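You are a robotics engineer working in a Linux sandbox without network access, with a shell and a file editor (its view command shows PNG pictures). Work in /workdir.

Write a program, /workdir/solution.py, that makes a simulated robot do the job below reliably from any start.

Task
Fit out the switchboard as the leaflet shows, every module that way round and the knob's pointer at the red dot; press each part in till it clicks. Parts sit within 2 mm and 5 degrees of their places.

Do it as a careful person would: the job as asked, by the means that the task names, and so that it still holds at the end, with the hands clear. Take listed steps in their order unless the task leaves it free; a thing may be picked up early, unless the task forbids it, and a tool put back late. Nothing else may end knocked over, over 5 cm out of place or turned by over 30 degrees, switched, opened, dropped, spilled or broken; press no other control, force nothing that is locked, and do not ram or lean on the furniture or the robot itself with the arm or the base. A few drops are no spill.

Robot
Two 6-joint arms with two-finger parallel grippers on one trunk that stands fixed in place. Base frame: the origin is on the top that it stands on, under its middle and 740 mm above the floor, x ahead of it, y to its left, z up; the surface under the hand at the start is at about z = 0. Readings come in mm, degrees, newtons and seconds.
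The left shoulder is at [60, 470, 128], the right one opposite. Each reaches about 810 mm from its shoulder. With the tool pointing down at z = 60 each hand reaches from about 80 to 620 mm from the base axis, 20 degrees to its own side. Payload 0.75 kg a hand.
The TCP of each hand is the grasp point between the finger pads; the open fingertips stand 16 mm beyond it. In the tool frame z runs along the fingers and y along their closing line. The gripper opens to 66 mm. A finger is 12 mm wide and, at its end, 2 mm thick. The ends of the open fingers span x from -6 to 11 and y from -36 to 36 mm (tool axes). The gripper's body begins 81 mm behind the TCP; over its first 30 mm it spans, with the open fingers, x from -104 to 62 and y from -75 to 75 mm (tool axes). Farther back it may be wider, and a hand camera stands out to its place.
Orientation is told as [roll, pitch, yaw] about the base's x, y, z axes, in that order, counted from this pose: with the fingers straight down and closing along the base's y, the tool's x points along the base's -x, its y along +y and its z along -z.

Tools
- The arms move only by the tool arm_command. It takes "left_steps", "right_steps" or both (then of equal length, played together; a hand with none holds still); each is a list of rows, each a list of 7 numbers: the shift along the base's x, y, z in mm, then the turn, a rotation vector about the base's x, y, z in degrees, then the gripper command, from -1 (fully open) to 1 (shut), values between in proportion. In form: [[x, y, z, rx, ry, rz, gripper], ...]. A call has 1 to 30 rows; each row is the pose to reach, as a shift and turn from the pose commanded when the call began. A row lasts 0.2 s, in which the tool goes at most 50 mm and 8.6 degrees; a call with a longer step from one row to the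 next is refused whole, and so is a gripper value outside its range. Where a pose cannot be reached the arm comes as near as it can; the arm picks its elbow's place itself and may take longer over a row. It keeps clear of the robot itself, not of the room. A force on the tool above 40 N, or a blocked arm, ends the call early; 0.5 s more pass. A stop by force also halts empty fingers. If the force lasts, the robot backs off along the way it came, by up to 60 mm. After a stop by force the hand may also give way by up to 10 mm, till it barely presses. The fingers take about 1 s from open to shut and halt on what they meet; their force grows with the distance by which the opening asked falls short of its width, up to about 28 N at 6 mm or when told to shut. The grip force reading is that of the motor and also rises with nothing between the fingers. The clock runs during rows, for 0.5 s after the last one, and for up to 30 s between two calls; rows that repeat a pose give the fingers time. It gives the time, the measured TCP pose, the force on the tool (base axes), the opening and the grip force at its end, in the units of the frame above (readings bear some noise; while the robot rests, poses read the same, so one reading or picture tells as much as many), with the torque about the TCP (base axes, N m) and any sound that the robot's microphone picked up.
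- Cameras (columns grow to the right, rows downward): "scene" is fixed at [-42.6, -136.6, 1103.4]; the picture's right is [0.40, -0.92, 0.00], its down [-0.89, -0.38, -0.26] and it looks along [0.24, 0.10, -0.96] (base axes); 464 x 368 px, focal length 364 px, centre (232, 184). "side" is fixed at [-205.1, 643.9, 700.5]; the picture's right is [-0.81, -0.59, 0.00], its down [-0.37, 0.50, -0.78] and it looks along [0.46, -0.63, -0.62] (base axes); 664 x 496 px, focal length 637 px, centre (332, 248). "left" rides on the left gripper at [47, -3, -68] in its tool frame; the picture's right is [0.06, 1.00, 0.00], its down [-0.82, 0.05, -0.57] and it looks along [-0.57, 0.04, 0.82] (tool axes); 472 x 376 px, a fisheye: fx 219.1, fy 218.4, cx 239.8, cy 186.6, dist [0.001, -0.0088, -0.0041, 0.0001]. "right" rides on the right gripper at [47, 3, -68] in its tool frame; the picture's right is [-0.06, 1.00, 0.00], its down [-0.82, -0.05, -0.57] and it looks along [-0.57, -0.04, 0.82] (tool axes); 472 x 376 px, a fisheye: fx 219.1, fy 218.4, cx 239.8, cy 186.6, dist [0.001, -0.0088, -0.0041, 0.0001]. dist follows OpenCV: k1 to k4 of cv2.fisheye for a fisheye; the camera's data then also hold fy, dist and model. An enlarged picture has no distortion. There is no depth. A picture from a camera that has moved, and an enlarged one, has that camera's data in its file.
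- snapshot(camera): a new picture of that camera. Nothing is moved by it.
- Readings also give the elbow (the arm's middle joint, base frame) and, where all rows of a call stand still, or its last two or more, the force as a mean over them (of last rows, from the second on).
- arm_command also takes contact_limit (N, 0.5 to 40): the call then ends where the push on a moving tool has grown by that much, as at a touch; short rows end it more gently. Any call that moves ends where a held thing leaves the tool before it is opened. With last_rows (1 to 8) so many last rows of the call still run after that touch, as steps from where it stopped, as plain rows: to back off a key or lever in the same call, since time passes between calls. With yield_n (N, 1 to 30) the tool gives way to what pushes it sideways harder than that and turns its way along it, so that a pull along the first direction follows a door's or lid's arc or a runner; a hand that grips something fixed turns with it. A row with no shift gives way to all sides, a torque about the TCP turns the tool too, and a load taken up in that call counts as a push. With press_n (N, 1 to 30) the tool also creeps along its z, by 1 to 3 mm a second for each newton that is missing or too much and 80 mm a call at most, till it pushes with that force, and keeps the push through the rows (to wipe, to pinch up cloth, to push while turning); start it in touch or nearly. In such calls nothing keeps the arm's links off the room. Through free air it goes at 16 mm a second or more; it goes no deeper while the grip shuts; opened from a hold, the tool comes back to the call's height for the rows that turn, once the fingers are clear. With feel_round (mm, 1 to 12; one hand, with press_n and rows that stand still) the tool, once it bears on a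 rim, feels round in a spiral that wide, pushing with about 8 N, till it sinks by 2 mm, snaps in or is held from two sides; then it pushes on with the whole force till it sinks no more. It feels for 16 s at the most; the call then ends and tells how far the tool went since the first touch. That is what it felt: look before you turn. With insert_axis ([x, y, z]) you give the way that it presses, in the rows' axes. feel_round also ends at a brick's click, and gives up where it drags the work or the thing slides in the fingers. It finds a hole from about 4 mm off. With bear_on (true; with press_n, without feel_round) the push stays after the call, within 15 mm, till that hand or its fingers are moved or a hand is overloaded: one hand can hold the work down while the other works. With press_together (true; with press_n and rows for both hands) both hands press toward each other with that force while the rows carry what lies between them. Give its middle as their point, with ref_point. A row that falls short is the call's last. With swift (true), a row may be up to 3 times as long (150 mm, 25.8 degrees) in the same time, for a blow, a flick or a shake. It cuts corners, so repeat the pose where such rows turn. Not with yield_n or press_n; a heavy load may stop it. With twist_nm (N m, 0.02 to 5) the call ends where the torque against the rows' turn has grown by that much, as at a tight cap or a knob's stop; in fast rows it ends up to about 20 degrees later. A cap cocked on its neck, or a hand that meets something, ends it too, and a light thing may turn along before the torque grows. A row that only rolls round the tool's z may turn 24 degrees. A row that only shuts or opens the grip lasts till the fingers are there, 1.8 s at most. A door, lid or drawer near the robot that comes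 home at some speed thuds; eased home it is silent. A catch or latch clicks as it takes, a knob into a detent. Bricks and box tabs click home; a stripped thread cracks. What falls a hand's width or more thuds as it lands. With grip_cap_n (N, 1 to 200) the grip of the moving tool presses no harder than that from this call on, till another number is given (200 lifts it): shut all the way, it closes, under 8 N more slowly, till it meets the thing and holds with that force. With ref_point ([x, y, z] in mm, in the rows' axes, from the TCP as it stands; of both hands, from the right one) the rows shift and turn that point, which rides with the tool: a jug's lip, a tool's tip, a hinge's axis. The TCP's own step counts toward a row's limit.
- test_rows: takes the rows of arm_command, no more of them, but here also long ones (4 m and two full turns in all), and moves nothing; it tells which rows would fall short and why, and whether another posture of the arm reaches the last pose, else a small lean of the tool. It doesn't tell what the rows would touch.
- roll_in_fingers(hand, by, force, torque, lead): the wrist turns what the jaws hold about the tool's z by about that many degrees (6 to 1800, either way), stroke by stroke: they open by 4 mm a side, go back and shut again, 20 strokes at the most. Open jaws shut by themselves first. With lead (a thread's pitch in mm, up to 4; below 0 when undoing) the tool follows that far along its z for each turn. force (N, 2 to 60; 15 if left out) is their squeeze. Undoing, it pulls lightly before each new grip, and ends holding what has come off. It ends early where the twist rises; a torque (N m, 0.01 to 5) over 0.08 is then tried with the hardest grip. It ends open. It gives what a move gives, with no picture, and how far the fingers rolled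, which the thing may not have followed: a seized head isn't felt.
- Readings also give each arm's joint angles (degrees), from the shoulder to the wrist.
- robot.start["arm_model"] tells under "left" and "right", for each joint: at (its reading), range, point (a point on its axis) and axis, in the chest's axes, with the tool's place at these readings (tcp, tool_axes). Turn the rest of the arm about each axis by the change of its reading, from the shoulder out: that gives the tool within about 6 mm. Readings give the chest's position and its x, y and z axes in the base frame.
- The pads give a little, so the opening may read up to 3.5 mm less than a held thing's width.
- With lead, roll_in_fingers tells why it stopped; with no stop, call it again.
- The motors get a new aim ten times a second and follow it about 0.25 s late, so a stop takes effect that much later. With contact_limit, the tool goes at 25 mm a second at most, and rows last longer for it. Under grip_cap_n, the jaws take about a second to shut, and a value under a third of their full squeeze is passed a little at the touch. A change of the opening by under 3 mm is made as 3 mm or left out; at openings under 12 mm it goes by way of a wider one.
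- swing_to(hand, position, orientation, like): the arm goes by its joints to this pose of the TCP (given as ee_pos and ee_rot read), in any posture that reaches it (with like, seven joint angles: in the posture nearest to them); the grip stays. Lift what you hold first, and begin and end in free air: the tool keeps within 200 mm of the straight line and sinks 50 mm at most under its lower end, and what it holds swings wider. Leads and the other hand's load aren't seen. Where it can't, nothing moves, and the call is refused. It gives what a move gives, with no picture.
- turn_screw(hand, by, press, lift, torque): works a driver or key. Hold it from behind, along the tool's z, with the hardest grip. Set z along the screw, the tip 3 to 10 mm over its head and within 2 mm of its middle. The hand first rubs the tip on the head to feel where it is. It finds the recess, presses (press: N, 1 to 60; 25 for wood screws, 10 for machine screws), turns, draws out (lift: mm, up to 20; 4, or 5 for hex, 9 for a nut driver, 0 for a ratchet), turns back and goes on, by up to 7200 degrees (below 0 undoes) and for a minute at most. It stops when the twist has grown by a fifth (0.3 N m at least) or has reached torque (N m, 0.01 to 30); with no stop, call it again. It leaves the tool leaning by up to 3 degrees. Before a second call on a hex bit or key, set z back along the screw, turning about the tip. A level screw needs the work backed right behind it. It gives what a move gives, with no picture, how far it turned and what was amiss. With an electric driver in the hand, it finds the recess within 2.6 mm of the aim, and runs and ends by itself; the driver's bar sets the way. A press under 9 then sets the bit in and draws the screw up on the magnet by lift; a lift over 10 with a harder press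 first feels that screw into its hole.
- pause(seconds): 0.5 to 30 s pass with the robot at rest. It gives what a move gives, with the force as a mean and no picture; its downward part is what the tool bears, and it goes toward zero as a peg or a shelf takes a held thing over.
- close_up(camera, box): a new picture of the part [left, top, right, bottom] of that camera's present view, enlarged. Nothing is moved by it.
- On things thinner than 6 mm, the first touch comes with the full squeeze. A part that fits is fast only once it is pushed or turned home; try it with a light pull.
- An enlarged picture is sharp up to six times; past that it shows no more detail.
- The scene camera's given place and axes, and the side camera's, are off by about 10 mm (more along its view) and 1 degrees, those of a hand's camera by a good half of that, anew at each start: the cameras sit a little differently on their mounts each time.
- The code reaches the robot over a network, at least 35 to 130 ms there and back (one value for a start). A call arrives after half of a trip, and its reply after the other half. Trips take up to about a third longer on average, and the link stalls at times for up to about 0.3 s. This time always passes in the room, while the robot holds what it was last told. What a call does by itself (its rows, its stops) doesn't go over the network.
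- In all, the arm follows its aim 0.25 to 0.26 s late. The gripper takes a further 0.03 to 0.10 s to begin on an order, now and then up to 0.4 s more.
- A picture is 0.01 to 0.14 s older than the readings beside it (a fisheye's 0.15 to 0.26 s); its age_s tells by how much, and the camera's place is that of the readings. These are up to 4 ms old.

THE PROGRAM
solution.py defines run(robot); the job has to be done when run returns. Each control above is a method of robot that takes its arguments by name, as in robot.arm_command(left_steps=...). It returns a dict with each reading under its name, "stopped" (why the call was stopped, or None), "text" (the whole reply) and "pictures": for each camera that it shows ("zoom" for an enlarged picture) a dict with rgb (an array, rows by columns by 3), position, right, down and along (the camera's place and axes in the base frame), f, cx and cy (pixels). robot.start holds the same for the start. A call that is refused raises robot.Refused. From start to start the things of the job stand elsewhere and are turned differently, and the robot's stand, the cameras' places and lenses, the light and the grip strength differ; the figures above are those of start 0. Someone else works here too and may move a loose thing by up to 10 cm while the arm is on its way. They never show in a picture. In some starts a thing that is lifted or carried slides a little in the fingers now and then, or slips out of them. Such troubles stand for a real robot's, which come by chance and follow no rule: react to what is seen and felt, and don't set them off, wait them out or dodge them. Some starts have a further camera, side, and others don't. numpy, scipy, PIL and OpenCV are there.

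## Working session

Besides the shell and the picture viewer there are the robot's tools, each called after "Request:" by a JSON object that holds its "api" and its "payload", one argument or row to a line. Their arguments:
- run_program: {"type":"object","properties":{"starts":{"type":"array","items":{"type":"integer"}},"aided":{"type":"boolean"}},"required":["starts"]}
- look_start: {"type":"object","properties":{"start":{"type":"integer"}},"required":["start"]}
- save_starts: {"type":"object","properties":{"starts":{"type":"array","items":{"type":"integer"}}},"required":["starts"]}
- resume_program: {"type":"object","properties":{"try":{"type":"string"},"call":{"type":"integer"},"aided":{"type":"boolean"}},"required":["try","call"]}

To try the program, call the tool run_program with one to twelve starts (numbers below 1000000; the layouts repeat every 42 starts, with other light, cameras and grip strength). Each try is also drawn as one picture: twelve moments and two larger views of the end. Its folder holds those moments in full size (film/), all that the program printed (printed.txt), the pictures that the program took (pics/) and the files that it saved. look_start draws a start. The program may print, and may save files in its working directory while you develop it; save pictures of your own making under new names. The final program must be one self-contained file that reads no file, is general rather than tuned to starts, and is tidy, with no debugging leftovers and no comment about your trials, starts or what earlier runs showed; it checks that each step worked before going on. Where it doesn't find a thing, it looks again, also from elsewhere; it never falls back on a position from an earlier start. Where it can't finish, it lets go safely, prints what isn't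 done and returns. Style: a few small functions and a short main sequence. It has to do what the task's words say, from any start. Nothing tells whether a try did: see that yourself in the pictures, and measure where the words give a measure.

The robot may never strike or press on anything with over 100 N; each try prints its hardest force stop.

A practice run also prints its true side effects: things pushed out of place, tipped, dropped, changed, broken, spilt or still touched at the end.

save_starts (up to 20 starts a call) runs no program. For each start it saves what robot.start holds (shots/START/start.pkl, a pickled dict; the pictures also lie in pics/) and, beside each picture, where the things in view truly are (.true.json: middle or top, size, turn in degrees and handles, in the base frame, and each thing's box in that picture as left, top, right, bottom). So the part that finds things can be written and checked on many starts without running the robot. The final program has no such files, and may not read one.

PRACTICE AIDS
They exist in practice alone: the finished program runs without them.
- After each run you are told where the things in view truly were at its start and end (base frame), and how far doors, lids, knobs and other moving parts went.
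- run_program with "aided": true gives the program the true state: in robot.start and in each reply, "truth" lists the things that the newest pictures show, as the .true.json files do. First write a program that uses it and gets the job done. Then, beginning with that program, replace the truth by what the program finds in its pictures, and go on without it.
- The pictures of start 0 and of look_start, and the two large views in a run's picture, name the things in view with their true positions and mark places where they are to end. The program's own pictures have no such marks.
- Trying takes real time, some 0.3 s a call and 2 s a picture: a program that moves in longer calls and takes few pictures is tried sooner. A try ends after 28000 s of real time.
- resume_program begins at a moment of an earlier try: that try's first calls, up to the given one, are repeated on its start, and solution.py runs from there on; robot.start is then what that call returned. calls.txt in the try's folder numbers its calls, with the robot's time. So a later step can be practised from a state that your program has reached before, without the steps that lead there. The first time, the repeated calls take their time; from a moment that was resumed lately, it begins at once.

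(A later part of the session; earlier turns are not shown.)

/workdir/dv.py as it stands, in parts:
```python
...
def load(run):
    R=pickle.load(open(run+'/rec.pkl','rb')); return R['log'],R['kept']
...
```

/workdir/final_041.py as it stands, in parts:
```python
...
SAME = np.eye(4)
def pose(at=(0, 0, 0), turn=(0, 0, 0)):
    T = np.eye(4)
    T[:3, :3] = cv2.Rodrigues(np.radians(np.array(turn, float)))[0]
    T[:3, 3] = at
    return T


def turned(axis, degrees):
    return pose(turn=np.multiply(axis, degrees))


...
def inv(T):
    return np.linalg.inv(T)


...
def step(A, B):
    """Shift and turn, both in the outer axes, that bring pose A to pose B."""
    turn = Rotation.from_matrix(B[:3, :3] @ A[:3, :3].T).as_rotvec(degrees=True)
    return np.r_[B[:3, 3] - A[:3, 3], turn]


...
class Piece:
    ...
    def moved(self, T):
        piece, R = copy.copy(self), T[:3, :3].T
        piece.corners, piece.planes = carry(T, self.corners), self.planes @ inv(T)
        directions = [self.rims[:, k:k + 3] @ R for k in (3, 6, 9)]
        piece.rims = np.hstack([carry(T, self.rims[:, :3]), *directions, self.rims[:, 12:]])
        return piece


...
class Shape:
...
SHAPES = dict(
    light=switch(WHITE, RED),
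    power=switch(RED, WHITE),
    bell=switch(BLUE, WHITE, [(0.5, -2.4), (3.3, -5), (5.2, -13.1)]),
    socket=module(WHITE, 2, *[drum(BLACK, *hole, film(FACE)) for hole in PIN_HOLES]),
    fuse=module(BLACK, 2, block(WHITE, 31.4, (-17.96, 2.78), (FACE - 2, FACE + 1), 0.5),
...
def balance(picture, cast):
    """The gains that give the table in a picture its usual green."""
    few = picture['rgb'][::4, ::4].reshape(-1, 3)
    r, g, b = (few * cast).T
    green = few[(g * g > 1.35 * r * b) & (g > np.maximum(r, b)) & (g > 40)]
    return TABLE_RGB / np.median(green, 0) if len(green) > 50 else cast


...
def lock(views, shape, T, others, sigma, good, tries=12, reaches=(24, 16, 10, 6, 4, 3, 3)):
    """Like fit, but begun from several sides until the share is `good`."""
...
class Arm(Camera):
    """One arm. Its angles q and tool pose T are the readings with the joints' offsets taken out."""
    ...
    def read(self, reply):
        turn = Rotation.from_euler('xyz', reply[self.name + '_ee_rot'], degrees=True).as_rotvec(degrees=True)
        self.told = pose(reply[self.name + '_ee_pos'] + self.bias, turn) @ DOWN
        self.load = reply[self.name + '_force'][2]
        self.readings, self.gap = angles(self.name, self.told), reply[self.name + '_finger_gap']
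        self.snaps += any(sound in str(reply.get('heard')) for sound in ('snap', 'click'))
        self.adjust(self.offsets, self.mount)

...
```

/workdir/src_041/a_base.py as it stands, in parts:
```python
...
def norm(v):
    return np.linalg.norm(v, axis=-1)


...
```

```bash
cd /workdir && sed -n '60,151p;400,462p;495,519p' runs/042_start285/notes.txt | cut -c1-150
```

```text
 142   hold 0.97 [-0.29 -0.31 -0.22  0.55 -0.05  0.45]
 142   box 0.95 [ 0.17 -0.21  0.37  0.09 -0.14 -0.02]
 142   off [ 0.26 -0.5  36.62 -0.43 -0.03 -0.46] 0.73
 145   hold 0.94 [ 0.36 -0.31  0.21  0.14  0.16  0.01]
 145   box 0.94 [-0.14  0.37  0.37  0.15 -0.17  0.06]
 145   off [-0.56  0.35 29.18 -0.19  0.23  0.04] 0.68
 148   hold 0.94 [-0.08  0.37 -0.03  0.04 -0.07 -0.04]
 148   box 0.93 [ 0.14 -0.2   0.34  0.16 -0.26 -0.02]
 148   off [ 0.95  0.44 25.54  0.2  -0.01  0.16] 1.11
 151   hold 0.83 [ 0.28  0.13 -0.23 -0.4   0.   -0.34]
 151   box 0.92 [ 0.17  0.24  0.41  0.15 -0.23  0.02]
 151   off [-1.77 -0.43 20.8   0.31  0.36 -0.01] 1.82
 154   hold 0.88 [-0.46  0.27  0.04 -0.24  0.07  0.03]
 154   box 0.92 [-0.21 -0.15  0.55  0.16 -0.19  0.  ]
 154   off [ 1.59  1.71 22.7   0.5  -0.39 -0.04] 2.35
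 157   hold 0.95 [-0.16 -0.32 -0.19  0.57 -0.05  0.35]
 157   box 0.96 [ 0.09 -0.17  0.75  0.14 -0.26 -0.04]
 157   off [-0.58 -0.58 29.39 -1.06  0.03 -0.27] 0.93
 160   hold 0.93 [ 0.39  0.21  0.35 -0.02  0.   -0.05]
 160   box 0.94 [ 0.1  -0.05  0.42  0.18 -0.17  0.04]
 160   off [-0.89 -0.11 26.88 -0.25  0.38  0.28] 1.01
 161   in [-0.21  0.83 13.81  0.49 -0.1  -0.06] [3.4, -3.4, 5.7] 0
 162   in [-0.43  0.63 10.16  0.3  -0.31  0.06] [1.4, -1.3, 9.0] 0
 168   press 4 [-0.99  0.73  3.25  0.04] [-7.8, 11.3, -0.5] 0
 169   press 8 [-1.24 -0.06  1.09 -0.02] [6.8, -10.4, 9.4] 0
 170   press 12 [-0.51  0.14 -1.84  0.01] [3.5, -6.6, 16.3] 0
 171   press 16 [-0.31  0.05 -2.83  0.1 ] [-5.1, 10.1, 12.7] 0
 172   press 20 [-0.41  0.06 -2.75  0.01] [6.5, -9.8, 9.5] 0
 173   press 24 [-0.41  0.16 -2.75 -0.09] [1.9, -2.7, 9.9] 0
 174   press 28 [-0.41  0.16 -2.85  0.11] [1.1, -2.0, 11.5] 0
 175   press 32 [-0.41  0.14 -2.84  0.11] [6.7, -10.8, 18.6] 0
 176   press 36 [-0.41  0.16 -2.95  0.01] [-2.2, 4.9, 12.7] 0
 177   press 40 [-0.31  0.15 -3.33 -0.09] [-2.9, 6.0, 15.7] 0
 178   press 44 [-0.42  0.04 -3.21 -0.1 ] [1.1, -1.4, 21.9] 0
 179   press 48 [-0.91  0.52 -6.59  0.02] [2.8, -2.7, 24.5] 0
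 182   box 0.99 [-0.46  0.44  0.54  0.07 -0.1   0.01]
 183   seated 0.94 [-0.36  0.62  1.04  2.42  0.05 -0.23]
 188   press 4 [-1.73  1.33  1.94  0.25] [-1.0, 1.9, 1.9] 0
 189   press 8 [-1.39  2.05 -4.63 -0.19] [5.9, -8.9, 2.0] 0
 192   box 0.99 [ 0.07 -0.32  0.47  0.05 -0.07  0.05]
 193   seated 0.92 [-0.64  0.57  1.72  2.45  0.17 -0.31]
 198   press 4 [-0.93  0.85  6.66  0.27] [0.8, -1.6, 3.9] 0
 199   press 8 [-0.92  2.2  -5.03 -0.19] [0.3, 1.2, 2.7] 0
 202   box 0.98 [-0.12  0.23  0.73  0.12 -0.12 -0.08]
 203   seated 0.96 [-0.29  0.92  0.95  2.96  0.03  0.15]
 208   press 4 [-0.55  1.8   0.97 -0.  ] [-1.5, 1.4, 3.1] 0
 209   press 8 [-1.2   1.2  -2.76  0.03] [5.1, -8.6, 2.6] 0
 210   press 12 [-1.59  1.59 -5.36 -0.05] [3.9, -5.1, 2.7] 0
 213   box 0.98 [-0.08 -0.04  0.72  0.1  -0.09  0.  ]
 214   seated 0.95 [-0.36  0.6   1.02  2.5   0.09 -0.18]
 214 FITTED light 0 279.60
 214   route light left cost 2.80 7.30 lean 49.00 [111. 138.   0.]
 219   inspect light 0.89 [ 0.24  1.57 -1.34 -0.05  0.73 -0.01]
 219   route light left cost 1.80 7.30 lean 49.00 [111. 138.   0.]
 224   down [ 0.42  0.6  -0.71  0.23  0.15  0.01]
 225   gap 43.70 45.14
 230   poor hold 0.39
 230   hold 0.95 [ 3.32 -1.32  3.04 -0.45 -0.67 -1.01]
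 234   put [ 1.11  1.96 -2.24  0.4   0.   -0.21] [-0.5, -0.4, 4.9]
 236   route light left cost 1.10 0.70 lean 7.00 direct
 241   inspect light 0.85 [ 0.89  2.24 -0.01  1.38 -0.08 -0.34]
 242   beside socket socket 0.96 [ 1.35  0.25 -0.1   0.75 -0.45  0.21]
 242   route light left cost 0.10 0.70 lean 7.00 direct
 247   down [ 0.08 -0.52  0.95 -0.2   0.   -0.1 ]
 248   gap 43.80 45.14
 253   hold 0.94 [-0.47 -3.48  0.02  0.31 -0.63  0.31]
 253   box 0.95 [-0.14 -0.03  0.45  0.19 -0.35  0.12]
 253   off [-2.13 -3.55 44.81 -0.46 -0.58 -0.53] 4.33
 256   hold 0.97 [ 0.14  0.28 -0.08 -0.05  0.04 -0.02]
 256   box 0.94 [ 0.03 -0.    0.18  0.21 -0.34 -0.02]
 256   off [ 2.65  0.86 38.85 -0.09 -0.31 -0.05] 2.81
 259   hold 0.97 [ 0.01 -0.06  0.04  0.14  0.12  0.08]
 259   box 0.96 [-0.07 -0.    0.01  0.2  -0.31  0.03]
 259   off [ 0.16  0.58 28.87 -0.1   0.22 -0.09] 0.63
 262   hold 0.95 [ 0.58  0.2  -0.26 -0.06  0.27 -0.08]
 262   box 0.95 [ 0.28  0.15  0.33  0.24 -0.35 -0.01]
 262   off [-1.05 -0.28 22.89 -0.08  0.56  0.04] 1.10
 265   hold 0.93 [-0.29 -0.02 -0.06  0.19  0.06  0.06]
 265   box 0.95 [ 0.05 -0.24  0.43  0.25 -0.32 -0.02]
 265   off [-0.34  0.18 22.53 -0.03  0.31 -0.07] 0.41
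 266   in [-0.24  0.37 12.62 -0.11 -0.29  0.12] [3.7, -5.7, 7.6] 0
 267   in [-0.36  0.56  9.19 -0.01 -0.38  0.16] [1.7, -1.5, 7.8] 0
 273   press 4 [-0.55  0.65  8.77  0.34] [1.7, -1.6, 2.4] 0
 274   press 8 [-1.13  1.82  2.76  0.38] [6.6, -10.2, 3.5] 0
 275   press 12 [-0.97  2.2  -3.27  0.15] [2.2, -2.7, 16.5] 0
 276   press 16 [-0.9   2.1  -3.31  0.1 ] [-1.1, 2.9, 16.2] 0
 277   press 20 [-0.97  2.11 -3.26  0.04] [6.5, -7.9, 14.1] 0
 278   press 24 [ 0.03  1.85 -6.65  0.24] [-4.6, 11.0, 17.4] 1
 281   box 0.97 [-0.08 -0.06  0.55  0.2  -0.32 -0.04]
 282   seated 0.99 [-0.3   0.19  0.12 -0.12 -0.58  0.07]
 282 FITTED light 1 356.40
 282   route light left cost 1.60 13.20 lean 90.00 [253.14 224.     8.9 ]
 756   box 0.95 [-1.4   0.26  0.57  0.24 -0.28 -0.12]
 756   off [ 0.41 -1.   46.28 -0.12 -0.4   1.29] 1.74
 759   hold 0.96 [ 0.32 -0.27  0.65  0.06  0.09  0.05]
 759   box 0.95 [-0.1   0.24  0.5   0.21 -0.34 -0.05]
 759   off [-0.07  1.42 34.43  0.24 -0.07 -0.07] 1.45
 762   hold 0.95 [-0.74 -0.21 -0.36 -0.03  0.05  0.  ]
 762   box 0.96 [-0.09 -0.37  0.45  0.16 -0.41  0.04]
 762   off [ 0.1  -0.48 30.56 -0.1   0.13 -0.13] 0.55
 765   hold 0.95 [ 0.44  0.25 -0.18  0.06 -0.11 -0.02]
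 765   box 0.97 [ 0.03  0.25  0.71  0.2  -0.4  -0.01]
 765   off [-0.27  0.22 24.9  -0.04  0.03  0.35] 0.53
 766   in [-0.07 -0.09 12.21 -0.05  0.1  -0.08] [-0.7, 6.4, 1.8] 1
 767   in [-0.04  0.02  4.46 -0.34 -0.1   0.04] [1.5, -2.5, 4.0] 1
 773   press 4 [-0.31  1.96  5.04 -0.25] [0.7, -3.1, 3.8] 0
 774   press 8 [ 0.86  0.68 -2.96  0.38] [-0.1, 2.8, 2.8] 0
 775   press 12 [-1.24  1.43 -5.41 -0.04] [5.3, -14.4, 5.0] 0
 778   box 0.94 [-0.02 -0.34  0.62  0.26 -0.39 -0.07]
 779   seated 0.95 [-0.11 -0.05  0.95 -0.33  0.5  -0.06]
 784   press 4 [-1.28  2.11  1.48 -0.38] [1.1, -2.8, 3.5] 0
 785   press 8 [-1.17  3.85 -5.32 -0.13] [4.6, -13.0, 5.5] 0
 788   box 0.96 [ 0.09  0.25  0.65  0.3  -0.37 -0.01]
 789   seated 0.94 [ 0.48  0.11  0.78 -0.38  0.49 -0.  ]
 794   press 4 [-0.85  1.8   6.25  0.24] [1.7, -2.1, 3.4] 0
 795   press 8 [-1.44  3.45 -5.86 -0.04] [-1.9, 4.7, 6.9] 0
 798   box 0.94 [-0.11 -0.12  0.5   0.19 -0.53  0.05]
 799   seated 0.95 [ 0.1   0.01  0.91 -0.24  0.41 -0.23]
 804   press 4 [-0.28  1.66 -0.08  0.12] [-5.1, 10.9, 0.0] 0
 805   press 8 [ 0.35  0.76 -1.01  0.24] [2.2, -7.7, 2.6] 0
 806   press 12 [ 0.92  2.12 -4.46  0.24] [2.4, -6.5, 0.1] 0
 809   box 0.96 [ 0.16 -0.02  0.47  0.31 -0.4  -0.  ]
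 810   seated 0.93 [-0.06 -0.08  1.1  -0.17  0.34 -0.33]
 810 FITTED socket 0 1010.30
 810   route socket right cost 1.00 0.00 lean 0.00 direct
 817   inspect socket 0.97 [-0.51  0.03 -0.7  -1.32 -0.48  0.14]
 817   route socket right cost 0.00 0.00 lean 0.00 direct
 822   down [ 0.69 -0.52 -0.75 -0.47 -0.09 -0.16]
 823   gap 43.80 45.14
 828   hold 0.95 [-0.12 -1.21 -0.39 -0.36 -0.07 -0.08]
 828   box 0.92 [ 0.49  0.65  0.5  -0.15  0.44  0.03]
 828   off [ 0.25  0.53 44.62  0.1   0.16 -0.15] 0.66
 831   hold 0.93 [ 0.05 -0.11 -0.08 -0.01 -0.04  0.11]
 831   box 0.93 [ 0.05 -0.06  0.82 -0.22  0.5  -0.04]
 831   off [ 0.03 -0.34 36.45  0.24  0.08  0.12] 0.39
 834   hold 0.93 [ 0.13 -0.03  0.16  0.09 -0.01 -0.04]
 834   box 0.92 [ 0.   -0.23  0.7  -0.29  0.6  -0.08]
 834   off [ 0.5  -0.13 29.4  -0.09  0.04  0.27] 0.64
 837   hold 0.95 [-0.3  -0.01 -0.14 -0.04 -0.02  0.04]
 837   box 0.94 [-0.22  0.36  1.02 -0.32  0.63 -0.04]
 837   off [ 0.26  0.22 26.08  0.01 -0.08 -0.22] 0.46
 838   in [-0.29  0.2  13.72  0.17  0.32  0.29] [2.0, 2.0, 3.8] 5
 839   in [0.3  0.1  5.72 0.15 0.25 0.03] [2.5, 2.9, 3.1] 5
 845   press 4 [-1.14 -1.12  3.73 -0.29] [1.3, 0.6, 4.2] 0
 846   press 8 [-1.17 -1.37 -2.04 -0.18] [-0.1, 0.8, 13.5] 0
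 847   press 12 [-1.18 -1.57 -1.93 -0.27] [2.2, 4.1, 5.7] 0
 848   press 16 [-0.8  -1.14 -1.9  -0.16] [-1.8, -1.0, 4.5] 0
 849   press 20 [-0.8  -1.04 -2.1  -0.16] [-4.4, -5.1, 15.1] 0
 850   press 24 [-0.81 -0.84 -2.1  -0.16] [-2.3, -2.3, 13.8] 0
 851   press 28 [-1.   -0.65 -2.21 -0.17] [-1.5, -1.0, 21.0] 0
 852   press 32 [-1.1  -1.15 -3.01 -0.16] [4.1, 5.7, 18.7] 1
 855   box 0.92 [ 0.41 -0.02  1.03 -0.16  0.41  0.01]
 856   seated 0.97 [ 0.31  0.13 -1.36  0.25 -0.85  0.17]
 856 FITTED socket 1 1062.80
 856   route power left cost 3.00 6.60 lean 42.00 [306. 138.   0.]
 929   press 8 [-0.38  0.97  1.62  0.05] [3.3, -7.5, 2.0] 0
 930   press 12 [-0.97  1.63 -2.24  0.13] [-1.6, 2.1, 14.8] 0
 931   press 16 [-0.98  1.52 -2.12  0.11] [-2.8, 6.1, 1.8] 0
 932   press 20 [-1.05  1.64 -2.27  0.16] [1.9, -6.4, 13.1] 0
 933   press 24 [-0.96  1.09 -5.98  0.09] [-2.2, 5.3, 19.2] 0
 936   box 0.96 [-0.11  0.05  0.98  0.35  0.12  0.07]
 937   seated 0.96 [-0.21  0.54  0.33  2.48  0.08 -0.07]
 942   press 4 [-0.77  1.95  1.27 -0.2 ] [-1.3, 4.8, 1.4] 0
 943   press 8 [ 0.34  3.05 -5.12 -0.08] [1.4, -2.6, 8.0] 0
 946   box 0.95 [ 0.   -0.32  0.97  0.36  0.07 -0.05]
 947   seated 0.96 [-0.13  0.47  0.01 -0.32 -0.07 -0.08]
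 952   press 4 [-1.19  1.62  6.14  0.23] [0.4, 1.5, 2.5] 0
 953   press 8 [-1.59  2.39 -1.46  0.3 ] [-0.2, -0.2, 3.8] 0
 954   press 12 [-0.9   3.66 -4.76  0.22] [1.4, -5.0, -0.1] 0
 957   box 0.96 [-0.05  0.57  0.7   0.41  0.07  0.13]
 958   seated 0.92 [ 0.09  0.73  0.03 -0.36 -0.26  0.25]
 963   press 4 [-0.82  0.31  2.75  0.11] [-5.0, 12.3, -0.4] 0
 964   press 8 [-1.08  1.81 -3.99  0.09] [3.3, -9.2, 1.8] 0
 965   press 12 [ 0.02  0.22 -0.41  0.07] [-1.6, 4.5, -0.4] 0
 966   press 16 [-1.9   1.59 -2.74  0.05] [0.5, -1.2, 2.1] 0
 967   press 20 [-2.43  2.76 -5.48  0.03] [-0.7, -0.8, 7.0] 0
 970   box 0.94 [ 0.14 -0.37  0.86  0.39  0.07 -0.06]
 971   seated 0.91 [-0.03  0.43  0.34 -0.27 -0.6   0.13]
 971 FITTED power 1 1210.70
 971   route power right cost 3.40 6.30 lean 42.00 [ 306. -252.    0.]
```

```bash
cd /workdir && cat > pressstats.py <<'EOF'
import glob,re,numpy as np,collections
rows=[];tot=collections.Counter()
for f in sorted(glob.glob('runs/0[2-4]*/notes.txt')):
    run=f.split('/')[1]
    if int(run[:3])<23: continue
    seqs=[];cur=[]
    for l in open(f):
        m=re.match(r'\s*\d+\s+press (\d+) \[([^\]]*)\] \[([^\]]*)\] (\d+)',l)
        if m:
            p=int(m[1]);d=[float(x) for x in m[2].split()];F=[float(x) for x in m[3].split(',')]
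            if p==4: cur=[];seqs.append(cur)
            cur.append((p,d[2],F[2],int(m[4])))
        m=re.match(r'\s*\d+ FITTED (\w+) (\d+)',l)
        if m:
            tot[m[1],int(m[2])>0,len(seqs)]+=1
            for k,s in enumerate(seqs): rows.append((run,m[1],k,len(seqs),*s[-1],s[-2][1] if len(s)>1 else np.nan))
            seqs=[]
        if 'MISS' in l: seqs=[]
for k in sorted(tot): print(k,tot[k])
for kind in ('light','bell','power','socket','fuse','regulator','knob','frame'):
    r=np.array([x[4:] for x in rows if x[1]==kind and x[7]>0])
    print(kind,len(r),'push',np.percentile(r[:,0],[0,50,95,100]),'z',np.percentile(r[:,1],[0,5,50,100]).round(1),'zbefore',np.nanpercentile(r[:,4],[0,5,50,100]).round(1),'F',np.percentile(r[:,2],[0,50,95,100]).round())
print('no snap:')
for x in rows:
    if x[7]==0: print(x)
EOF
python3 pressstats.py | cut -c1-170
```

```text
('bell', True, 1) 39
('frame', False, 4) 1
('frame', True, 0) 1
('frame', True, 1) 71
('fuse', True, 1) 39
('knob', True, 1) 39
('light', False, 4) 1
('light', True, 1) 216
('power', True, 1) 77
('power', True, 4) 1
('regulator', True, 1) 40
('socket', False, 4) 1
('socket', True, 1) 77
light 216 push [12. 16. 24. 40.] z [-6.6 -2.  -0.9  2.4] zbefore [-3.3  0.1  2.3  5.9] F [ 8. 18. 25. 30.]
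bell 39 push [12. 16. 20. 20.] z [-2.4 -2.1 -1.   1.6] zbefore [-1.  -0.2  2.2  4. ] F [12. 18. 23. 25.]
power 77 push [12. 16. 20. 28.] z [-2.4 -2.1 -1.2  2.7] zbefore [-0.8 -0.1  1.3  6.5] F [ 4. 18. 23. 26.]
socket 77 push [12. 20. 32. 40.] z [-3.  -2.2 -1.4  1.1] zbefore [-2.2 -1.4 -0.5  1.7] F [ 9. 22. 30. 32.]
fuse 39 push [ 8.  20.  28.4 32. ] z [-2.6 -2.2 -1.1  1.7] zbefore [-1.9 -1.3 -0.   4.8] F [11. 22. 27. 29.]
regulator 40 push [12. 20. 28. 32.] z [-1.5 -1.3 -0.4  2.5] zbefore [-0.6 -0.5  0.5  3.6] F [10. 22. 27. 31.]
knob 39 push [ 8.  20.  24.4 28. ] z [-1.6 -1.4 -0.6  0.7] zbefore [-0.5 -0.3  0.4  1.3] F [10. 21. 24. 26.]
frame 71 push [ 8. 16. 24. 28.] z [-4.  -1.3 -0.2  2.6] zbefore [-3.5 -0.4  0.8  5.3] F [ 9. 20. 25. 27.]
no snap:
('028_start87', 'frame', 0, 4, 44, -1.17, 36.0, 0, -1.16)
('028_start87', 'frame', 1, 4, 28, -0.11, 34.5, 0, -0.1)
('028_start87', 'frame', 2, 4, 32, -0.36, 35.0, 0, -0.36)
('028_start87', 'frame', 3, 4, 44, -0.18, 3.3, 0, -0.08)
('042_start285', 'light', 0, 4, 48, -6.59, 24.5, 0, -3.21)
('042_start285', 'light', 1, 4, 8, -4.63, 2.0, 0, 1.94)
('042_start285', 'light', 2, 4, 8, -5.03, 2.7, 0, 6.66)
('042_start285', 'light', 3, 4, 12, -5.36, 2.7, 0, -2.76)
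('042_start285', 'socket', 0, 4, 12, -5.41, 5.0, 0, -2.96)
('042_start285', 'socket', 1, 4, 8, -5.32, 5.5, 0, 1.48)
('042_start285', 'socket', 2, 4, 8, -5.86, 6.9, 0, 6.25)
('042_start285', 'socket', 3, 4, 12, -4.46, 0.1, 0, -1.01)
('042_start285', 'power', 0, 4, 24, -5.98, 19.2, 0, -2.27)
('042_start285', 'power', 1, 4, 8, -5.12, 8.0, 0, 1.27)
('042_start285', 'power', 2, 4, 12, -4.76, -0.1, 0, -1.46)
('042_start285', 'power', 3, 4, 20, -5.48, 7.0, 0, -2.74)
```

```bash
cd /workdir && cat src/c_models.py; grep -n -E 'calibrated' runs/042_start285/notes.txt; sed -n '600,690p' runs/042_start285/notes.txt | grep -v -E ' (hold|box|off) ' | cut -c1-140
```

```text
# ---------------------------------------------------------------- the parts

BODY, FACE = 19.84, 28.94  # where a module's cap begins and ends
DECK, ROW = 40, 43  # the box's height, and its rows' distance from its middle
PITCH, DEPTH = 22.5, 25  # of a narrow bay


def module(cap, units, *marks):
    return Shape(block(DARK, 22.62 * units - 4.6, 37.75, (0, BODY), 0.5),
                 block(cap, 22.62 * units - 0.1, 45.14, (BODY, FACE), 0.8), *marks)


def switch(cap, mark, corners=((5.2, 12.65), (5.2, 17.3))):
    rocker = pose(29.45 * Z, 4.1 * X)
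    printed = [(s * x, y, z) for x, y in corners for s in (-1, 1) for z in film(1)]
    return module(cap, 1, block(cap, 15.2, 38.66, (-3, 1), 0.4, rocker), Piece(mark, carry(rocker, printed), spacing=1))


def empty_box():
    pieces = [block(WOOD, 240, 176, (-DECK, 0), 1.2, spacing=6)]
    for y, widths in ((ROW, (1, 1, 1, 1, 1, 1, 2)), (-ROW, (2, 1, 2, 1, 2))):
        ribs = PITCH * np.cumsum([-4, *widths])
        pieces.append(block(GREY, 192, 50, film(0), place=pose(y * Y), spacing=4))
        pieces += [block(HOLE, (a + 1.6, b - 1.6), 38.8, film(0, 2), place=pose(y * Y), spacing=4)
                   for a, b in zip(ribs, ribs[1:])]
    return Shape(*pieces)


PIN_HOLES = [(0, 11.6, 4.15), (8.25, 0, 2.28), (-8.25, 0, 2.28), (9.56, -10.52, 3), (-9.56, -10.52, 3)]
DIAL = [carry(turned(Z, -50 * k), 18.42 * Y)[:2] for k in range(5)]
SHAPES = dict(
    light=switch(WHITE, RED),
    power=switch(RED, WHITE),
    bell=switch(BLUE, WHITE, [(0.5, -2.4), (3.3, -5), (5.2, -13.1)]),
    socket=module(WHITE, 2, *[drum(BLACK, *hole, film(FACE)) for hole in PIN_HOLES]),
    fuse=module(BLACK, 2, block(WHITE, 31.4, (-17.96, 2.78), (FACE - 2, FACE + 1), 0.5),
                drum(RED, 0, 13.66, 4.15, film(FACE))),
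    regulator=module(GREY, 2, drum(RED, *DIAL[0], 1.9, film(FACE)), drum(GREY, 0, 0, 3, (FACE, 40)),
                     *[drum(BLACK, *dot, 1.15, film(FACE), 8) for dot in DIAL[1:]]),
    knob=Shape(Piece(WHITE, [*ring(14.08, 0), *ring(12.82, 15.9), *ring(11.92, 17)]),
               block(RED, 2.2, (2.03, 11.6), (16, 17.25), spacing=0.7)),
    frame=Shape(*[block(GOLD, 206, y, (0, 8), 0.6, spacing=4) for y in ((-29.4, -23.5), (23.5, 29.4))],
                *[block(GOLD, x, 58.8, (0, 8), 0.6) for x in ((-103, -91), (91, 103))]),
    box=empty_box(),
    leaflet=Shape(block(WHITE, (0, 1), 420, (0, 297), place=turned(Y, 30), spacing=8)),
    finger=Shape(Piece(BLACK, [(s * x, y, z) for s in (-1, 1) for x, ys, z in (
        (5.05, (0, 1.6), 16), (17.8, (3.25, 13.9), -30), (28, (3, 24), -70)) for y in ys], spacing=1)))


16:  55 calibrated [318.46 -49.76  40.  ] -88.96 [  1.44  -0.    -0.35  -2.44   2.86   1.68  17.79  -8.11 -13.02   0.2    0.52   0.07] [ 1.4   0.11  0.1  -2.37 -1.01  0.69  0.68  3.7  -5.91  0.28 -0.21  0.03]
1111   seated 1.00 [ 0.39  0.08 -0.62 -0.2   0.21 -2.04]
1111 FITTED knob 1 1368.50
1111   pointer -2.04
1115   down [ 0.28  0.18 -0.32  0.03 -0.06 -0.25]
1122   seated 1.00 [ 0.36  0.11 -0.59 -0.21  0.19 -0.03]
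1122   route frame left cost 1.70 2.50 lean 14.00 direct
1128   inspect frame 0.85 [ 1.21  0.87  0.31 -0.3  -0.2   0.07]
1128   route frame left cost 0.70 2.50 lean 14.00 direct
1133   down [ 0.95 -0.79  1.42  0.13 -0.24 -0.12]
1134   gap 5.00 58.80
1135 MISS it is not gripped well 
1142   lump scene [ 174 -624] socket [ 177. -637.   23.] 79 120 0.70
1143   route frame left cost 1.70 3.00 lean 14.00 direct
1147   inspect frame 0.85 [22.18 -0.74 -0.93  0.51 -0.66 -0.71]
1147   route frame left cost 1.20 3.00 lean 14.00 direct
1152   down [-0.28  0.02  1.05  0.01 -0.04 -0.07]
1153   gap 5.00 58.80
1154 MISS it is not gripped well 
1161   route frame right cost 1.40 0.10 lean 0.00 direct
1165   inspect frame 0.94 [-0.02 -0.73  0.59 -0.6   0.08 -0.02]
1165   route frame right cost 0.40 0.10 lean 0.00 direct
1170   down [ 0.38  0.08  0.42  0.23  0.15 -0.47]
1171   gap 57.80 58.80
1190   in [-0.97 -0.29  7.1   0.51  0.19 -0.11] [4.8, 4.5, 11.6] 9
1191   in [ 0.16 -0.2   0.64 -0.    0.07  0.21] [4.9, 6.2, 12.6] 9
1197   press 4 [ 0.66 -0.3   6.75  0.41] [-0.2, -0.5, 2.6] 0
1198   press 8 [ 0.64 -0.3   0.43  0.13] [2.5, 4.8, 10.9] 0
1199   press 12 [ 0.62 -0.4   0.35  0.05] [5.9, 8.9, 8.0] 0
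1200   press 16 [ 0.93 -0.48 -1.23 -0.05] [-0.8, -0.2, 18.2] 1
1203   seated 0.99 [ 0.69 -0.01  0.19  1.01 -0.11  0.11]
1203 FITTED frame 1 1492.70
1203   route frame left cost 2.00 1.10 lean 14.00 direct
1209   inspect frame 0.93 [21.27  1.77 -0.35 -0.14  0.64 -0.3 ]
1209   route frame left cost 1.30 1.10 lean 14.00 direct
1214   down [ 0.15 -0.33  3.05 -0.29 -0.36 -0.08]
1217   down [ 1.49 -0.92  2.45 -0.69 -0.61 -0.22]
1220   down [-0.46  1.82 -0.91 -0.04  0.06  0.04]
1221   gap 57.80 58.80
1232   in [ 0.13 -0.39  3.44  0.35 -0.18  0.06] [2.6, -1.8, 8.1] 2
1233   in [-0.17  0.13  0.61  0.14  0.   -0.1 ] [-6.5, 16.9, 3.9] 2
1239   press 4 [-1.26  1.06  4.26 -0.16] [-0.6, 3.6, 2.7] 0
1240   press 8 [-1.55  2.64 -2.81 -0.06] [0.8, -0.8, 6.0] 0
1241   press 12 [-1.11  2.05 -3.54 -0.02] [-4.4, 9.5, 6.5] 0
1242   press 16 [-0.98  1.66 -3.98  0.12] [-4.1, 9.5, 8.9] 1
1245   seated 1.00 [-1.39  0.11  1.13  0.46 -0.43 -0.42]
1245 FITTED frame 1 1548.80
```

```bash
cd /workdir && sed -n '1,60p' runs/042_start285/notes.txt | cut -c1-150; python3 - <<'EOF'
import glob,re,numpy as np
np.set_printoptions(precision=1,suppress=True,linewidth=200)
A=[]
for f in sorted(glob.glob('runs/0[2-4]*/notes.txt')):
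    for l in open(f):
        if ' calibrated ' in l:
            g=re.findall(r'\[([^\]]*)\]',l)
            if len(g)==3:
                for k in (1,2):
                    v=np.array(g[k].split(),float)
                    if len(v)==12: A.append((f.split('/')[1],k,v))
V=np.array([a[2] for a in A]); print(len(V), V.std(0), np.abs(V).max(0))
for a in sorted(A,key=lambda a:-np.linalg.norm(a[2][6:9]))[:8]: print(a)
EOF
```

```text
   6 box [326.87 -43.15  30.2 ] -90.78 1.00
  12   sight right 0.93 [-11.32  -3.72   4.53   1.49   1.7    1.23]
  15   sight right 0.97 [ 2.1  -0.14 -0.8   0.12 -0.04 -0.45]
  18   sight right 0.96 [ 2.41 -1.42 -2.45  0.04 -0.1  -0.05]
  22   sight right 0.99 [ 1.84  1.56 -0.05  0.59  0.17  0.07]
  25   sight right 0.94 [-0.    1.62 -0.72  0.4   0.19  0.27]
  28   sight right 0.97 [-0.21 -0.77  0.74  0.13  0.25 -0.15]
  32 box [326.94 -43.17  39.93] -90.78 1.00
  35   sight left 0.93 [ 7.55  7.31 -2.66 -1.96 -3.65  0.86]
  38   sight left 0.95 [  4.14 -11.11   5.32  -0.53   0.14   0.35]
  41   sight left 0.99 [ 1.08 -2.59 -1.93  0.6  -0.39  0.2 ]
  44   sight left 1.00 [ 1.44 -1.79  1.08  0.26 -0.52  0.14]
  47   sight left 0.96 [ 0.5  -1.84  0.44  0.18 -0.25  0.18]
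  50   sight left 0.99 [ 0.92  0.92  0.14  0.18 -0.39  0.26]
  55 box [326.93 -43.17  39.96] -90.78 1.00
  55 calibrated [318.46 -49.76  40.  ] -88.96 [  1.44  -0.    -0.35  -2.44   2.86   1.68  17.79  -8.11 -13.02   0.2    0.52   0.07] [ 1.4   0.11  0.1 
  57   frame 2094 [453.11 257.56   5.47] 0.98
  58   frame 2133 [ 472.84 -317.46    4.42] 0.97
  59   lump scene [201 162] socket [199. 159.  15.] 0 -2 0.99
  60   lump scene [ 345 -240] socket [ 340. -240.   15.] 1 -2 1.00
  61   lump scene [342 189] regulator [340. 186.  20.] 1 -153 1.00
  62   lump scene [ 384 -396] bell [ 381. -397.   11.] 83 -76 0.82
  63   lump scene [ 201 -204] light [ 199. -203.   11.] 84 -77 0.90
  64   lump scene [  81 -144] fuse [  77. -147.   16.] 1 -119 0.88
  65   lump scene [  3 171] light [  3. 169.  11.] 84 49 0.91
  66   lump scene [ 282 -444] knob [ 283. -445.    9.] 1 43 1.00
  67   lump scene [ 234 -378] power [ 238. -380.   11.] 85 31 0.83
  68   lump scene [279 102] light [281. 110.  11.] 85 -170 0.88
  69   lump scene [ 126 -228] light [ 129. -224.   11.] 84 135 0.93
  70   lump scene [252 300] power [249. 309.  11.] 85 -178 0.95
  71   lump scene [162 294] light [160. 302.  11.] 85 -130 0.88
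  71   route light left cost 2.40 7.70 lean 49.00 [306. 255.   0.]
  76   inspect light 0.92 [ 1.7  -1.02 -0.24  0.59  0.26  0.07]
  77   beside power power 1.00 [ 1.73 -1.    0.79 -1.   -0.33 -0.05]
  77   route light left cost 1.90 7.70 lean 49.00 [306. 255.   0.]
  82   down [-0.12 -1.37  0.88  0.05  0.1   0.05]
  83   gap 43.80 45.14
  88   poor hold 0.23
  88   hold 0.66 [-5.32 -3.01 -2.28  0.48 12.78  1.9 ]
  88 MISS it has slid in the fingers 
  95 box [318.48 -49.8   40.  ] -88.96 1.00
  97   on box light [515. -92.  66.] 80 0.00
 102   poor hold 0.50
 102   hold 0.90 [  0.02   3.71  -0.5   -0.36 -13.94  -1.41]
 102 MISS it has slid in the fingers 
 109 box [318.49 -49.79  39.95] -88.96 1.00
 111   on box light [505. -84.  60.] 7 0.00
 116   poor hold 0.23
 116   hold 0.93 [-5.92 -3.75  4.45 -0.33 -0.24 -0.17]
 120   put [-0.27  0.37 -0.04 -0.01  0.22 -0.17] [-0.5, 4.5, 6.5]
 122   route light left cost 1.30 0.50 lean 0.00 direct
 128   inspect light 0.99 [-1.51  0.33 -1.06 -0.37  0.32 -0.58]
 128   route light left cost 0.30 0.50 lean 0.00 direct
 133   down [-0.78 -0.29  0.83 -0.38  0.08  0.08]
 134   gap 43.80 45.14
 139   poor hold 0.52
 139   hold 0.92 [-4.   -2.43  0.08 -0.25  0.23 -0.09]
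 139   box 0.97 [-0.26 -0.62  0.28  0.15 -0.18  0.02]
 139   off [ 2.08 -3.   48.79  0.06  0.08 -0.23] 3.74
 142   hold 0.97 [-0.29 -0.31 -0.22  0.55 -0.05  0.45]
118 [0.9 0.3 0.4 2.2 1.4 2.1 5.6 3.4 5.6 0.4 0.3 0.1] [ 2.5  0.8  0.9  5.9  3.1  4.8 20.   8.8 13.   0.9  0.9  0.2]
('023_start70', 2, array([  0.9,   0.5,  -0.5,  -1.6,  -0.4,   0.3, -20. ,   1.4,  12.7,   0.1,  -0.3,   0. ]))
('042_start285', 1, array([  1.4,  -0. ,  -0.3,  -2.4,   2.9,   1.7,  17.8,  -8.1, -13. ,   0.2,   0.5,   0.1]))
('026_start79', 2, array([ -0.3,   0. ,  -0.2,   1.3,  -0.3,  -0.9, -11.4,  -1.8,  11. ,   0.5,   0.3,  -0. ]))
('022_start54', 1, array([  0.2,  -0.3,   0.2,  -1.5,  -0.5,   2. ,   7.3,  -1.2, -12.7,   0.3,   0.1,   0.1]))
('026_start84', 1, array([-0. ,  0.2, -0. ,  0.5, -0. ,  2.5, 10. , -5.3, -8.9,  0.6, -0.3,  0.1]))
('023_start74', 2, array([ 0.7,  0.2, -0.5, -1. ,  0.9, -0.3, 13. ,  3.4, -1.9, -0.6, -0.1, -0. ]))
('027_start81', 1, array([-0.6,  0.5, -0.5,  2.4, -0.6,  1.3, -7.1, -8.2,  7.9, -0.6, -0.4,  0.1]))
('026_start81', 1, array([-0.6,  0.5, -0.5,  2.5, -0.6,  1.2, -7. , -8.3,  7.9, -0.5, -0.3,  0.1]))
```

```bash
cd /workdir && sed -n '48,205p' src/d_view.py; ls runs/*/rec.pkl | wc -l; df -h . | tail -1; nproc
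```

```text
class View:
    """A picture with its colours balanced by `gain`, and its camera's pose T."""

    def __init__(self, picture, gain):
        self.f = np.array([picture['f'], picture.get('fy', picture['f'])])
        self.centre = np.array([picture['cx'], picture['cy']]) - 0.5
        self.dist = picture.get('dist')
        self.T = pose(picture['position'])
        self.T[:3, :3] = Rotation.from_matrix(np.c_[picture['right'], picture['down'], picture['along']]).as_matrix()
        self.gain, self.rgb = gain, picture['rgb'] * np.float32(gain)
        self.size = np.array(self.rgb.shape[1::-1])

    def bent(self, angle):
        return angle * np.polyval([*self.dist[::-1], 1], angle ** 2)

    def pixels(self, points):
        p = carry(inv(self.T), points)
        if self.dist is None:
            return p[..., :2] / np.maximum(p[..., 2:], 1e-3) * self.f + self.centre
        angle = np.arctan2(np.linalg.norm(p[..., :2], axis=-1, keepdims=True), p[..., 2:])
        return unit(p[..., :2]) * self.bent(np.minimum(angle, 1.5)) * self.f + self.centre

    def rays(self, pixels):
        p = (pixels - self.centre) / self.f
        if self.dist is None:
            return unit(np.c_[p, np.ones(len(p))]) @ self.T[:3, :3].T
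        angles = np.linspace(0, 1.5, 200)
        angle = np.interp(np.linalg.norm(p, axis=1), self.bent(angles), angles)
        return np.c_[unit(p) * np.sin(angle)[:, None], np.cos(angle)] @ self.T[:3, :3].T

    def spots(self, pixels, height):
        """Where the pixels' rays come down to a height."""
        rays = self.rays(np.atleast_2d(pixels))
        return self.T[:3, 3] + rays * (height - self.T[2, 3]) / np.minimum(rays[:, 2:], -0.02)

    def shows(self, pixels, margin=3):
        inside = ((pixels > margin) & (pixels < self.size - 1 - margin)).all(-1)
        if self.dist is not None:
            inside &= np.linalg.norm((pixels - self.centre) / self.f, axis=-1) < 1.02
        return inside

    def colours(self, pixels):
        return cv2.remap(self.rgb, pixels.astype(np.float32), None, cv2.INTER_LINEAR,
                         borderMode=cv2.BORDER_REPLICATE)


# ---------------------------------------------------------------- fitting a shape's outlines to a picture

def outline(view, shape, T, others):
    """Visible points of the shape's outlines: place, outward image normal, stuff inside and outside."""
    eye, rims = view.T[:3, 3], shape.rims
    sight = unit(rims[:, :3] - carry(inv(T), eye))
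    out = unit(np.cross(rims[:, 3:6], sight))
    out *= np.sign(((rims[:, 6:9] + rims[:, 9:12]) * out).sum(1))[:, None]
    points = rims[:, :3] + out * rims[:, 12:]
    pixels = view.pixels(carry(T, points))
    keep = ((rims[:, 6:9] * sight).sum(1) * (rims[:, 9:12] * sight).sum(1) < 0) & view.shows(pixels)
    index = np.flatnonzero(keep)
    points, pixels, inner = points[keep], pixels[keep], shape.stuffs[shape.owners[keep]]
    along = unit(view.pixels(carry(T, points + 0.1 * rims[keep, 3:6])) - pixels)
    normal = np.c_[along[:, 1], -along[:, 0]]
    normal *= np.sign(((view.pixels(carry(T, points + 0.1 * out[keep])) - pixels) * normal).sum(1))[:, None]
    distance = np.linalg.norm(carry(T, points) - eye, axis=1)
    span = (1.5 + 0.3 * view.f[0] / distance)[:, None]
    rays = view.rays(np.vstack([pixels - span * normal, pixels + span * normal]))
    depth, stuff = (a.reshape(2, -1) for a in stuff_along([(shape, T)] + others, eye, rays))
    slack = 1.5 + 6 * span[:, 0] * distance / view.f[0]
    seen = (stuff[0] % UPRIGHT == inner) & (stuff[1] % UPRIGHT != inner) & (depth.min(0) > distance - slack)
    return index[seen], points[seen], pixels[seen], normal[seen], *stuff[:, seen]


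def edges(view, pixels, normal, inner, outer, reach):
    """How far along each normal the wanted change of colour lies, and how clear it is (0 to 1)."""
    s = np.arange(-reach - 3, reach + 4)
    line = pixels[:, None] + s[:, None] * normal[:, None]
    aside = 1.2 * np.c_[normal[:, 1], -normal[:, 0]][:, None]
    rgb = sum(view.colours(line + k * aside) for k in (-1, 0, 1)) / 3
    tints = tint(rgb)
    own, other = suits(tints, inner[:, None]), suits(tints, outer[:, None])
    slope = np.linalg.norm(rgb[:, 2:] - rgb[:, :-2], axis=2)
    before, here, after = slope[:, 1:-3], slope[:, 2:-2], slope[:, 3:-1]
    clear = here / (here + 12) * own[:, :-6] * np.maximum(other, 0.5 * (1 - own))[:, 6:]
    clear *= (here >= before) & (here >= after)
    rows, best = np.arange(len(pixels)), (clear * np.exp(-(s[3:-3] / reach) ** 2)).argmax(1)
    a, b, c = before[rows, best], here[rows, best], after[rows, best]
    return s[3:-3][best] + np.clip((a - c) / (2 * (a + c - 2 * b) - 1e-6), -0.5, 0.5), clear[rows, best]


def fit(views, shape, T, others=(), sigma=(20, 20, 20, 10, 10, 10), reaches=(16, 10, 6, 4, 3), start=None):
    """The pose near T (spread `sigma`) whose outlines lie on the edges, and the share of them that do."""
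    wanted, sigma, share = T, np.array(sigma, float), 0.0
    T = T if start is None else start
    for reach in reaches:
        found = []
        for view in views:
            _, points, pixels, normal, inner, outer = outline(view, shape, T, list(others))
            if len(points):
                off, clear = edges(view, pixels, normal, inner, outer, reach)
                found.append((view, points, pixels + off[:, None] * normal, normal, clear))
        if sum(len(f[1]) for f in found) < 15:
            return T, 0.0
        clear = np.concatenate([f[4] for f in found])

        def gaps(T):
            return np.concatenate([((v.pixels(carry(T, p)) - u) * n).sum(1) for v, p, u, n, _ in found])

        gap = gaps(T)
        J = np.stack([(gaps(stepped(T, 0.01 * d)) - gap) / 0.01 for d in np.eye(6)], 1)
        d, prior = np.zeros(6), step(wanted, T)
        for soft in np.geomspace(reach, max(0.6, reach / 6), 6):
            w = clear / (1 + ((gap + J @ d) / soft) ** 2) ** 2 / (2 * soft) ** 2
            d = -np.linalg.solve(J.T @ (J * w[:, None]) + np.diag(sigma ** -2), J.T @ (w * gap) + prior / sigma ** 2)
        T = stepped(T, d)
        share = np.mean(np.minimum(1, clear / 0.2) * (np.abs(gap + J @ d) < 1.8))
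    return T, share


def sweep(view, guesses, others, reach, grain):
    """Slide each (shape, pose) guess by up to `reach` mm; gives the area that speaks for it, and its pose."""
    eye, play = view.T[:3, 3], int(reach / grain)
    corners = np.vstack([carry(T, shape.corners) for shape, T in guesses])
    stride = grain * view.f[0] / norm(corners.mean(0) - eye)
    pixels = np.clip(view.pixels(corners), -300, view.size + 300)
    low, high = pixels.min(0) - (play + 3) * stride, pixels.max(0) + (play + 4) * stride
    grid = np.stack(np.meshgrid(*[np.arange(a, b, stride) for a, b in zip(low, high)]), -1)
    rays = view.rays(grid.reshape(-1, 2)).reshape(*grid.shape[:2], 3)
    depth, behind = (a.reshape(grid.shape[:2]) for a in stuff_along(others, eye, rays.reshape(-1, 3)))
    hidden = (behind != TABLE) & (eye[2] + np.minimum(depth, 1e4) * rays[..., 2] > corners[:, 2].max())
    samples = np.array([(0.1, 0.3), (0.3, -0.1), (-0.1, -0.3), (-0.3, 0.1)])
    tints = tint(sum(view.colours(grid + stride * d) for d in samples) / 4)
    shown, ground = np.float32(view.shows(grid, 0) & ~hidden), suits(tints, behind)
    votes = [shown * (ground - 1) / 2] + [shown * (suits(tints, stuff) - ground) for stuff in range(1, len(COLOURS))]
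    inner = rays[play:len(rays) - play, play:rays.shape[1] - play]
    results = []
    for shape, T in guesses:
        drawn = stuff_along([(shape, T)], eye, inner.reshape(-1, 3))[1].reshape(inner.shape[:2])
        near = cv2.dilate(np.uint8(drawn), np.ones((5, 5))) > 0
        total = sum(cv2.matchTemplate(votes[s], np.float32(near & (drawn == s)), cv2.TM_CCORR)
                    for s in np.unique(drawn))
        row, column = np.unravel_index(total.argmax(), total.shape)
        middle = carry(T, shape.middle)
        there = view.spots(view.pixels(middle) + stride * np.array([column - play, row - play]), middle[2])[0]
        results.append((total.max() * grain ** 2, pose(there - middle) @ T if play else T))
    return results


def lock(views, shape, T, others, sigma, good, tries=12, reaches=(24, 16, 10, 6, 4, 3, 3)):
    """Like fit, but begun from several sides until the share is `good`."""
    best, dice = (T, 0.0), np.random.default_rng(0)
    for k in range(tries):
        start = stepped(best[0] if k % 2 else T, dice.normal(0, sigma) * 0.4 * (k > 0))
        best = max(best, fit(views, shape, T, others, sigma, reaches, start), key=lambda found: found[1])
        if best[1] > good:
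            break
    return best


96
/dev/vda        252G   21G   61G  26% /
2
```

```bash
cd /workdir && cat > fing.py <<'EOF'
import glob,re,pickle,numpy as np,cv2,os
from final_041 import *
np.set_printoptions(precision=1,suppress=True,linewidth=200)
out=[];seen=set()
for f in sorted(glob.glob('runs/0[2-4]*/notes.txt')):
    run=f.split('/')[1]; st=run.split('start')[1]
    cal=[l for l in open(f) if ' calibrated ' in l]
    if not cal or int(run[:3])<22 or st in seen: continue
    g=re.findall(r'\[([^\]]*)\]',cal[0])
    if len(g)!=3: continue
    seen.add(st); ncall=int(cal[0].split()[0])
    L=pickle.load(open(f'runs/{run}/rec.pkl','rb'))['log'][:ncall+1]
    class R: start=L[0][2]
    pickle.dump(L,open(f'runs/{run}/cal.pkl','wb'))
    for k,side in ((1,'left'),(2,'right')):
        v=np.array(g[k].split(),float); arm=Arm(R,side); res=[]
        for n,kw,r in L[1:]:
            if n=='arm_command': arm.read(r)
            if n=='snapshot' and kw['camera']==side:
                p=r['pictures'][side]; p={**p,'rgb':cv2.imdecode(p['rgb'],1)}
                view=arm.view(p,balance(p,arm.cast)); view.T=inv(arm.T)@view.T
                pair=Shape(*[SHAPES['finger'].pieces[0].moved(turned(Z,a)@pose(Y*arm.gap/2)) for a in (0,180)])
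                T,share=lock([view],pair,SAME,[],(8,4,8,0.6,0.6,0.6),0.8,12)
                res.append(np.r_[step(SAME,inv(T)),share*100])
        res=np.array(res); m=np.median(res,0)
        out.append((run,side,v,res)); print(run,side,v[6:9],m[[0,1,2,6]],'sd',res.std(0)[:3],flush=True)
pickle.dump(out,open('fing.pkl','wb'))
D=np.array([np.median(r,0)[:3]-v[6:9] for _,_,v,r in out]); print(D.mean(0),D.std(0))
EOF
timeout 570 python3 fing.py > fing.txt 2>&1; head -24 fing.txt; grep -E '285|start70' fing.txt; tail -1 fing.txt; wc -l fing.txt
```

```text
022_start54 left [  7.3  -1.2 -12.7] [ 2.4 -1.6 -6.8 66.4] sd [0.3 0.3 0.8]
022_start54 right [-2.1 -5.5  6.1] [-6.  -5.8 10.7 75.1] sd [1.4 1.  3.9]
022_start55 left [11.8 -3.   0.3] [ 7.2 -2.1  3.8 75.5] sd [0.3 0.3 0.5]
022_start55 right [  4.3  -0.2 -10.2] [ 0.1 -0.2 -5.4 64.7] sd [0.3 0.2 0.8]
022_start56 left [ 3.4  2.  -3.9] [-1.1  1.9  0.8 69.6] sd [0.1 0.3 0.7]
022_start56 right [-7.  -3.2 -0.3] [-10.3  -3.4   4.6  67.7] sd [0.4 0.2 0.7]
022_start57 left [ 0.9 -1.5  0.8] [-3.1 -1.8  4.8 72.7] sd [0.4 0.2 0.9]
022_start57 right [ 6.8  1.5 -1.3] [ 2.7  1.   2.9 74.7] sd [0.4 0.3 1.1]
022_start58 left [ 0.6 -1.3  6.3] [-3.5 -1.6  9.6 74.7] sd [0.3 0.2 0.6]
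022_start58 right [ 4.9  0.7 -8.8] [ 0.4  0.2 -3.5 68.1] sd [0.5 0.3 1.5]
022_start59 left [ 1.6 -0.7 -3. ] [-2.5 -0.8  1.2 69.8] sd [0.2 0.2 1. ]
022_start59 right [11.4 -2.  -0. ] [ 6.7 -2.2  4.5 74.4] sd [0.2 0.2 0.4]
022_start61 left [-11.3   0.2   4.4] [-14.8   0.3   5.7  85.3] sd [0.1 0.2 0.2]
022_start61 right [-5.3  7.9 -1.7] [-8.7  6.7  2.1 64.2] sd [0.1 0.3 0.9]
022_start62 left [ 1.1  1.1 -9.9] [-3.1  0.8 -4.7 62.6] sd [0.3 0.3 1.1]
022_start62 right [0.6 1.3 0.6] [-3.3  1.1  4.3 70.6] sd [0.4 0.6 0.8]
022_start63 left [ 3.7 -1.4 -5.8] [-0.7 -1.3 -1.3 67.6] sd [0.1 0.3 0.5]
022_start63 right [-4.8  0.5 -3.7] [-8.1  0.4  1.6 63.2] sd [0.3 0.2 1.3]
022_start64 left [-4.5  3.2  6.7] [-7.8  3.1 10.9 70.3] sd [1.  1.1 3.4]
022_start64 right [-0.3  1.7 -7.2] [-4.   1.  -1.3 65.5] sd [0.2 0.2 0.7]
022_start65 left [-0.7 -2.7  0.4] [-4.5 -2.4  3.8 70.5] sd [0.2 0.5 0.3]
022_start65 right [ 1.4  2.4 -1. ] [-2.9  2.   4.1 70.1] sd [0.2 0.4 1. ]
022_start66 left [ 3.3 -0.6  4.2] [-1.4 -0.5  8.2 72.5] sd [0.4 0.3 0.8]
022_start66 right [-5.5  6.5  2.6] [-9.4  6.1  6.4 70.7] sd [0.4 0.4 0.9]
023_start70 left [2.1 7.3 0.8] [-2.1  6.8  4.8 72.5] sd [0.2 0.2 0.9]
023_start70 right [-20.    1.4  12.7] [ 1.3 -0.5  0.6 30.2] sd [8.4 2.1 1.7]
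042_start285 left [ 17.8  -8.1 -13. ] [12.4 -6.3 -2.2 67. ] sd [3.5 2.1 1.9]
042_start285 right [ 0.7  3.7 -5.9] [-2.9  3.5 -1.  64.7] sd [0.3 0.2 0.5]
[-3.9 -0.2  4.1] [2.8 0.5 2. ]
95 fing.txt
```

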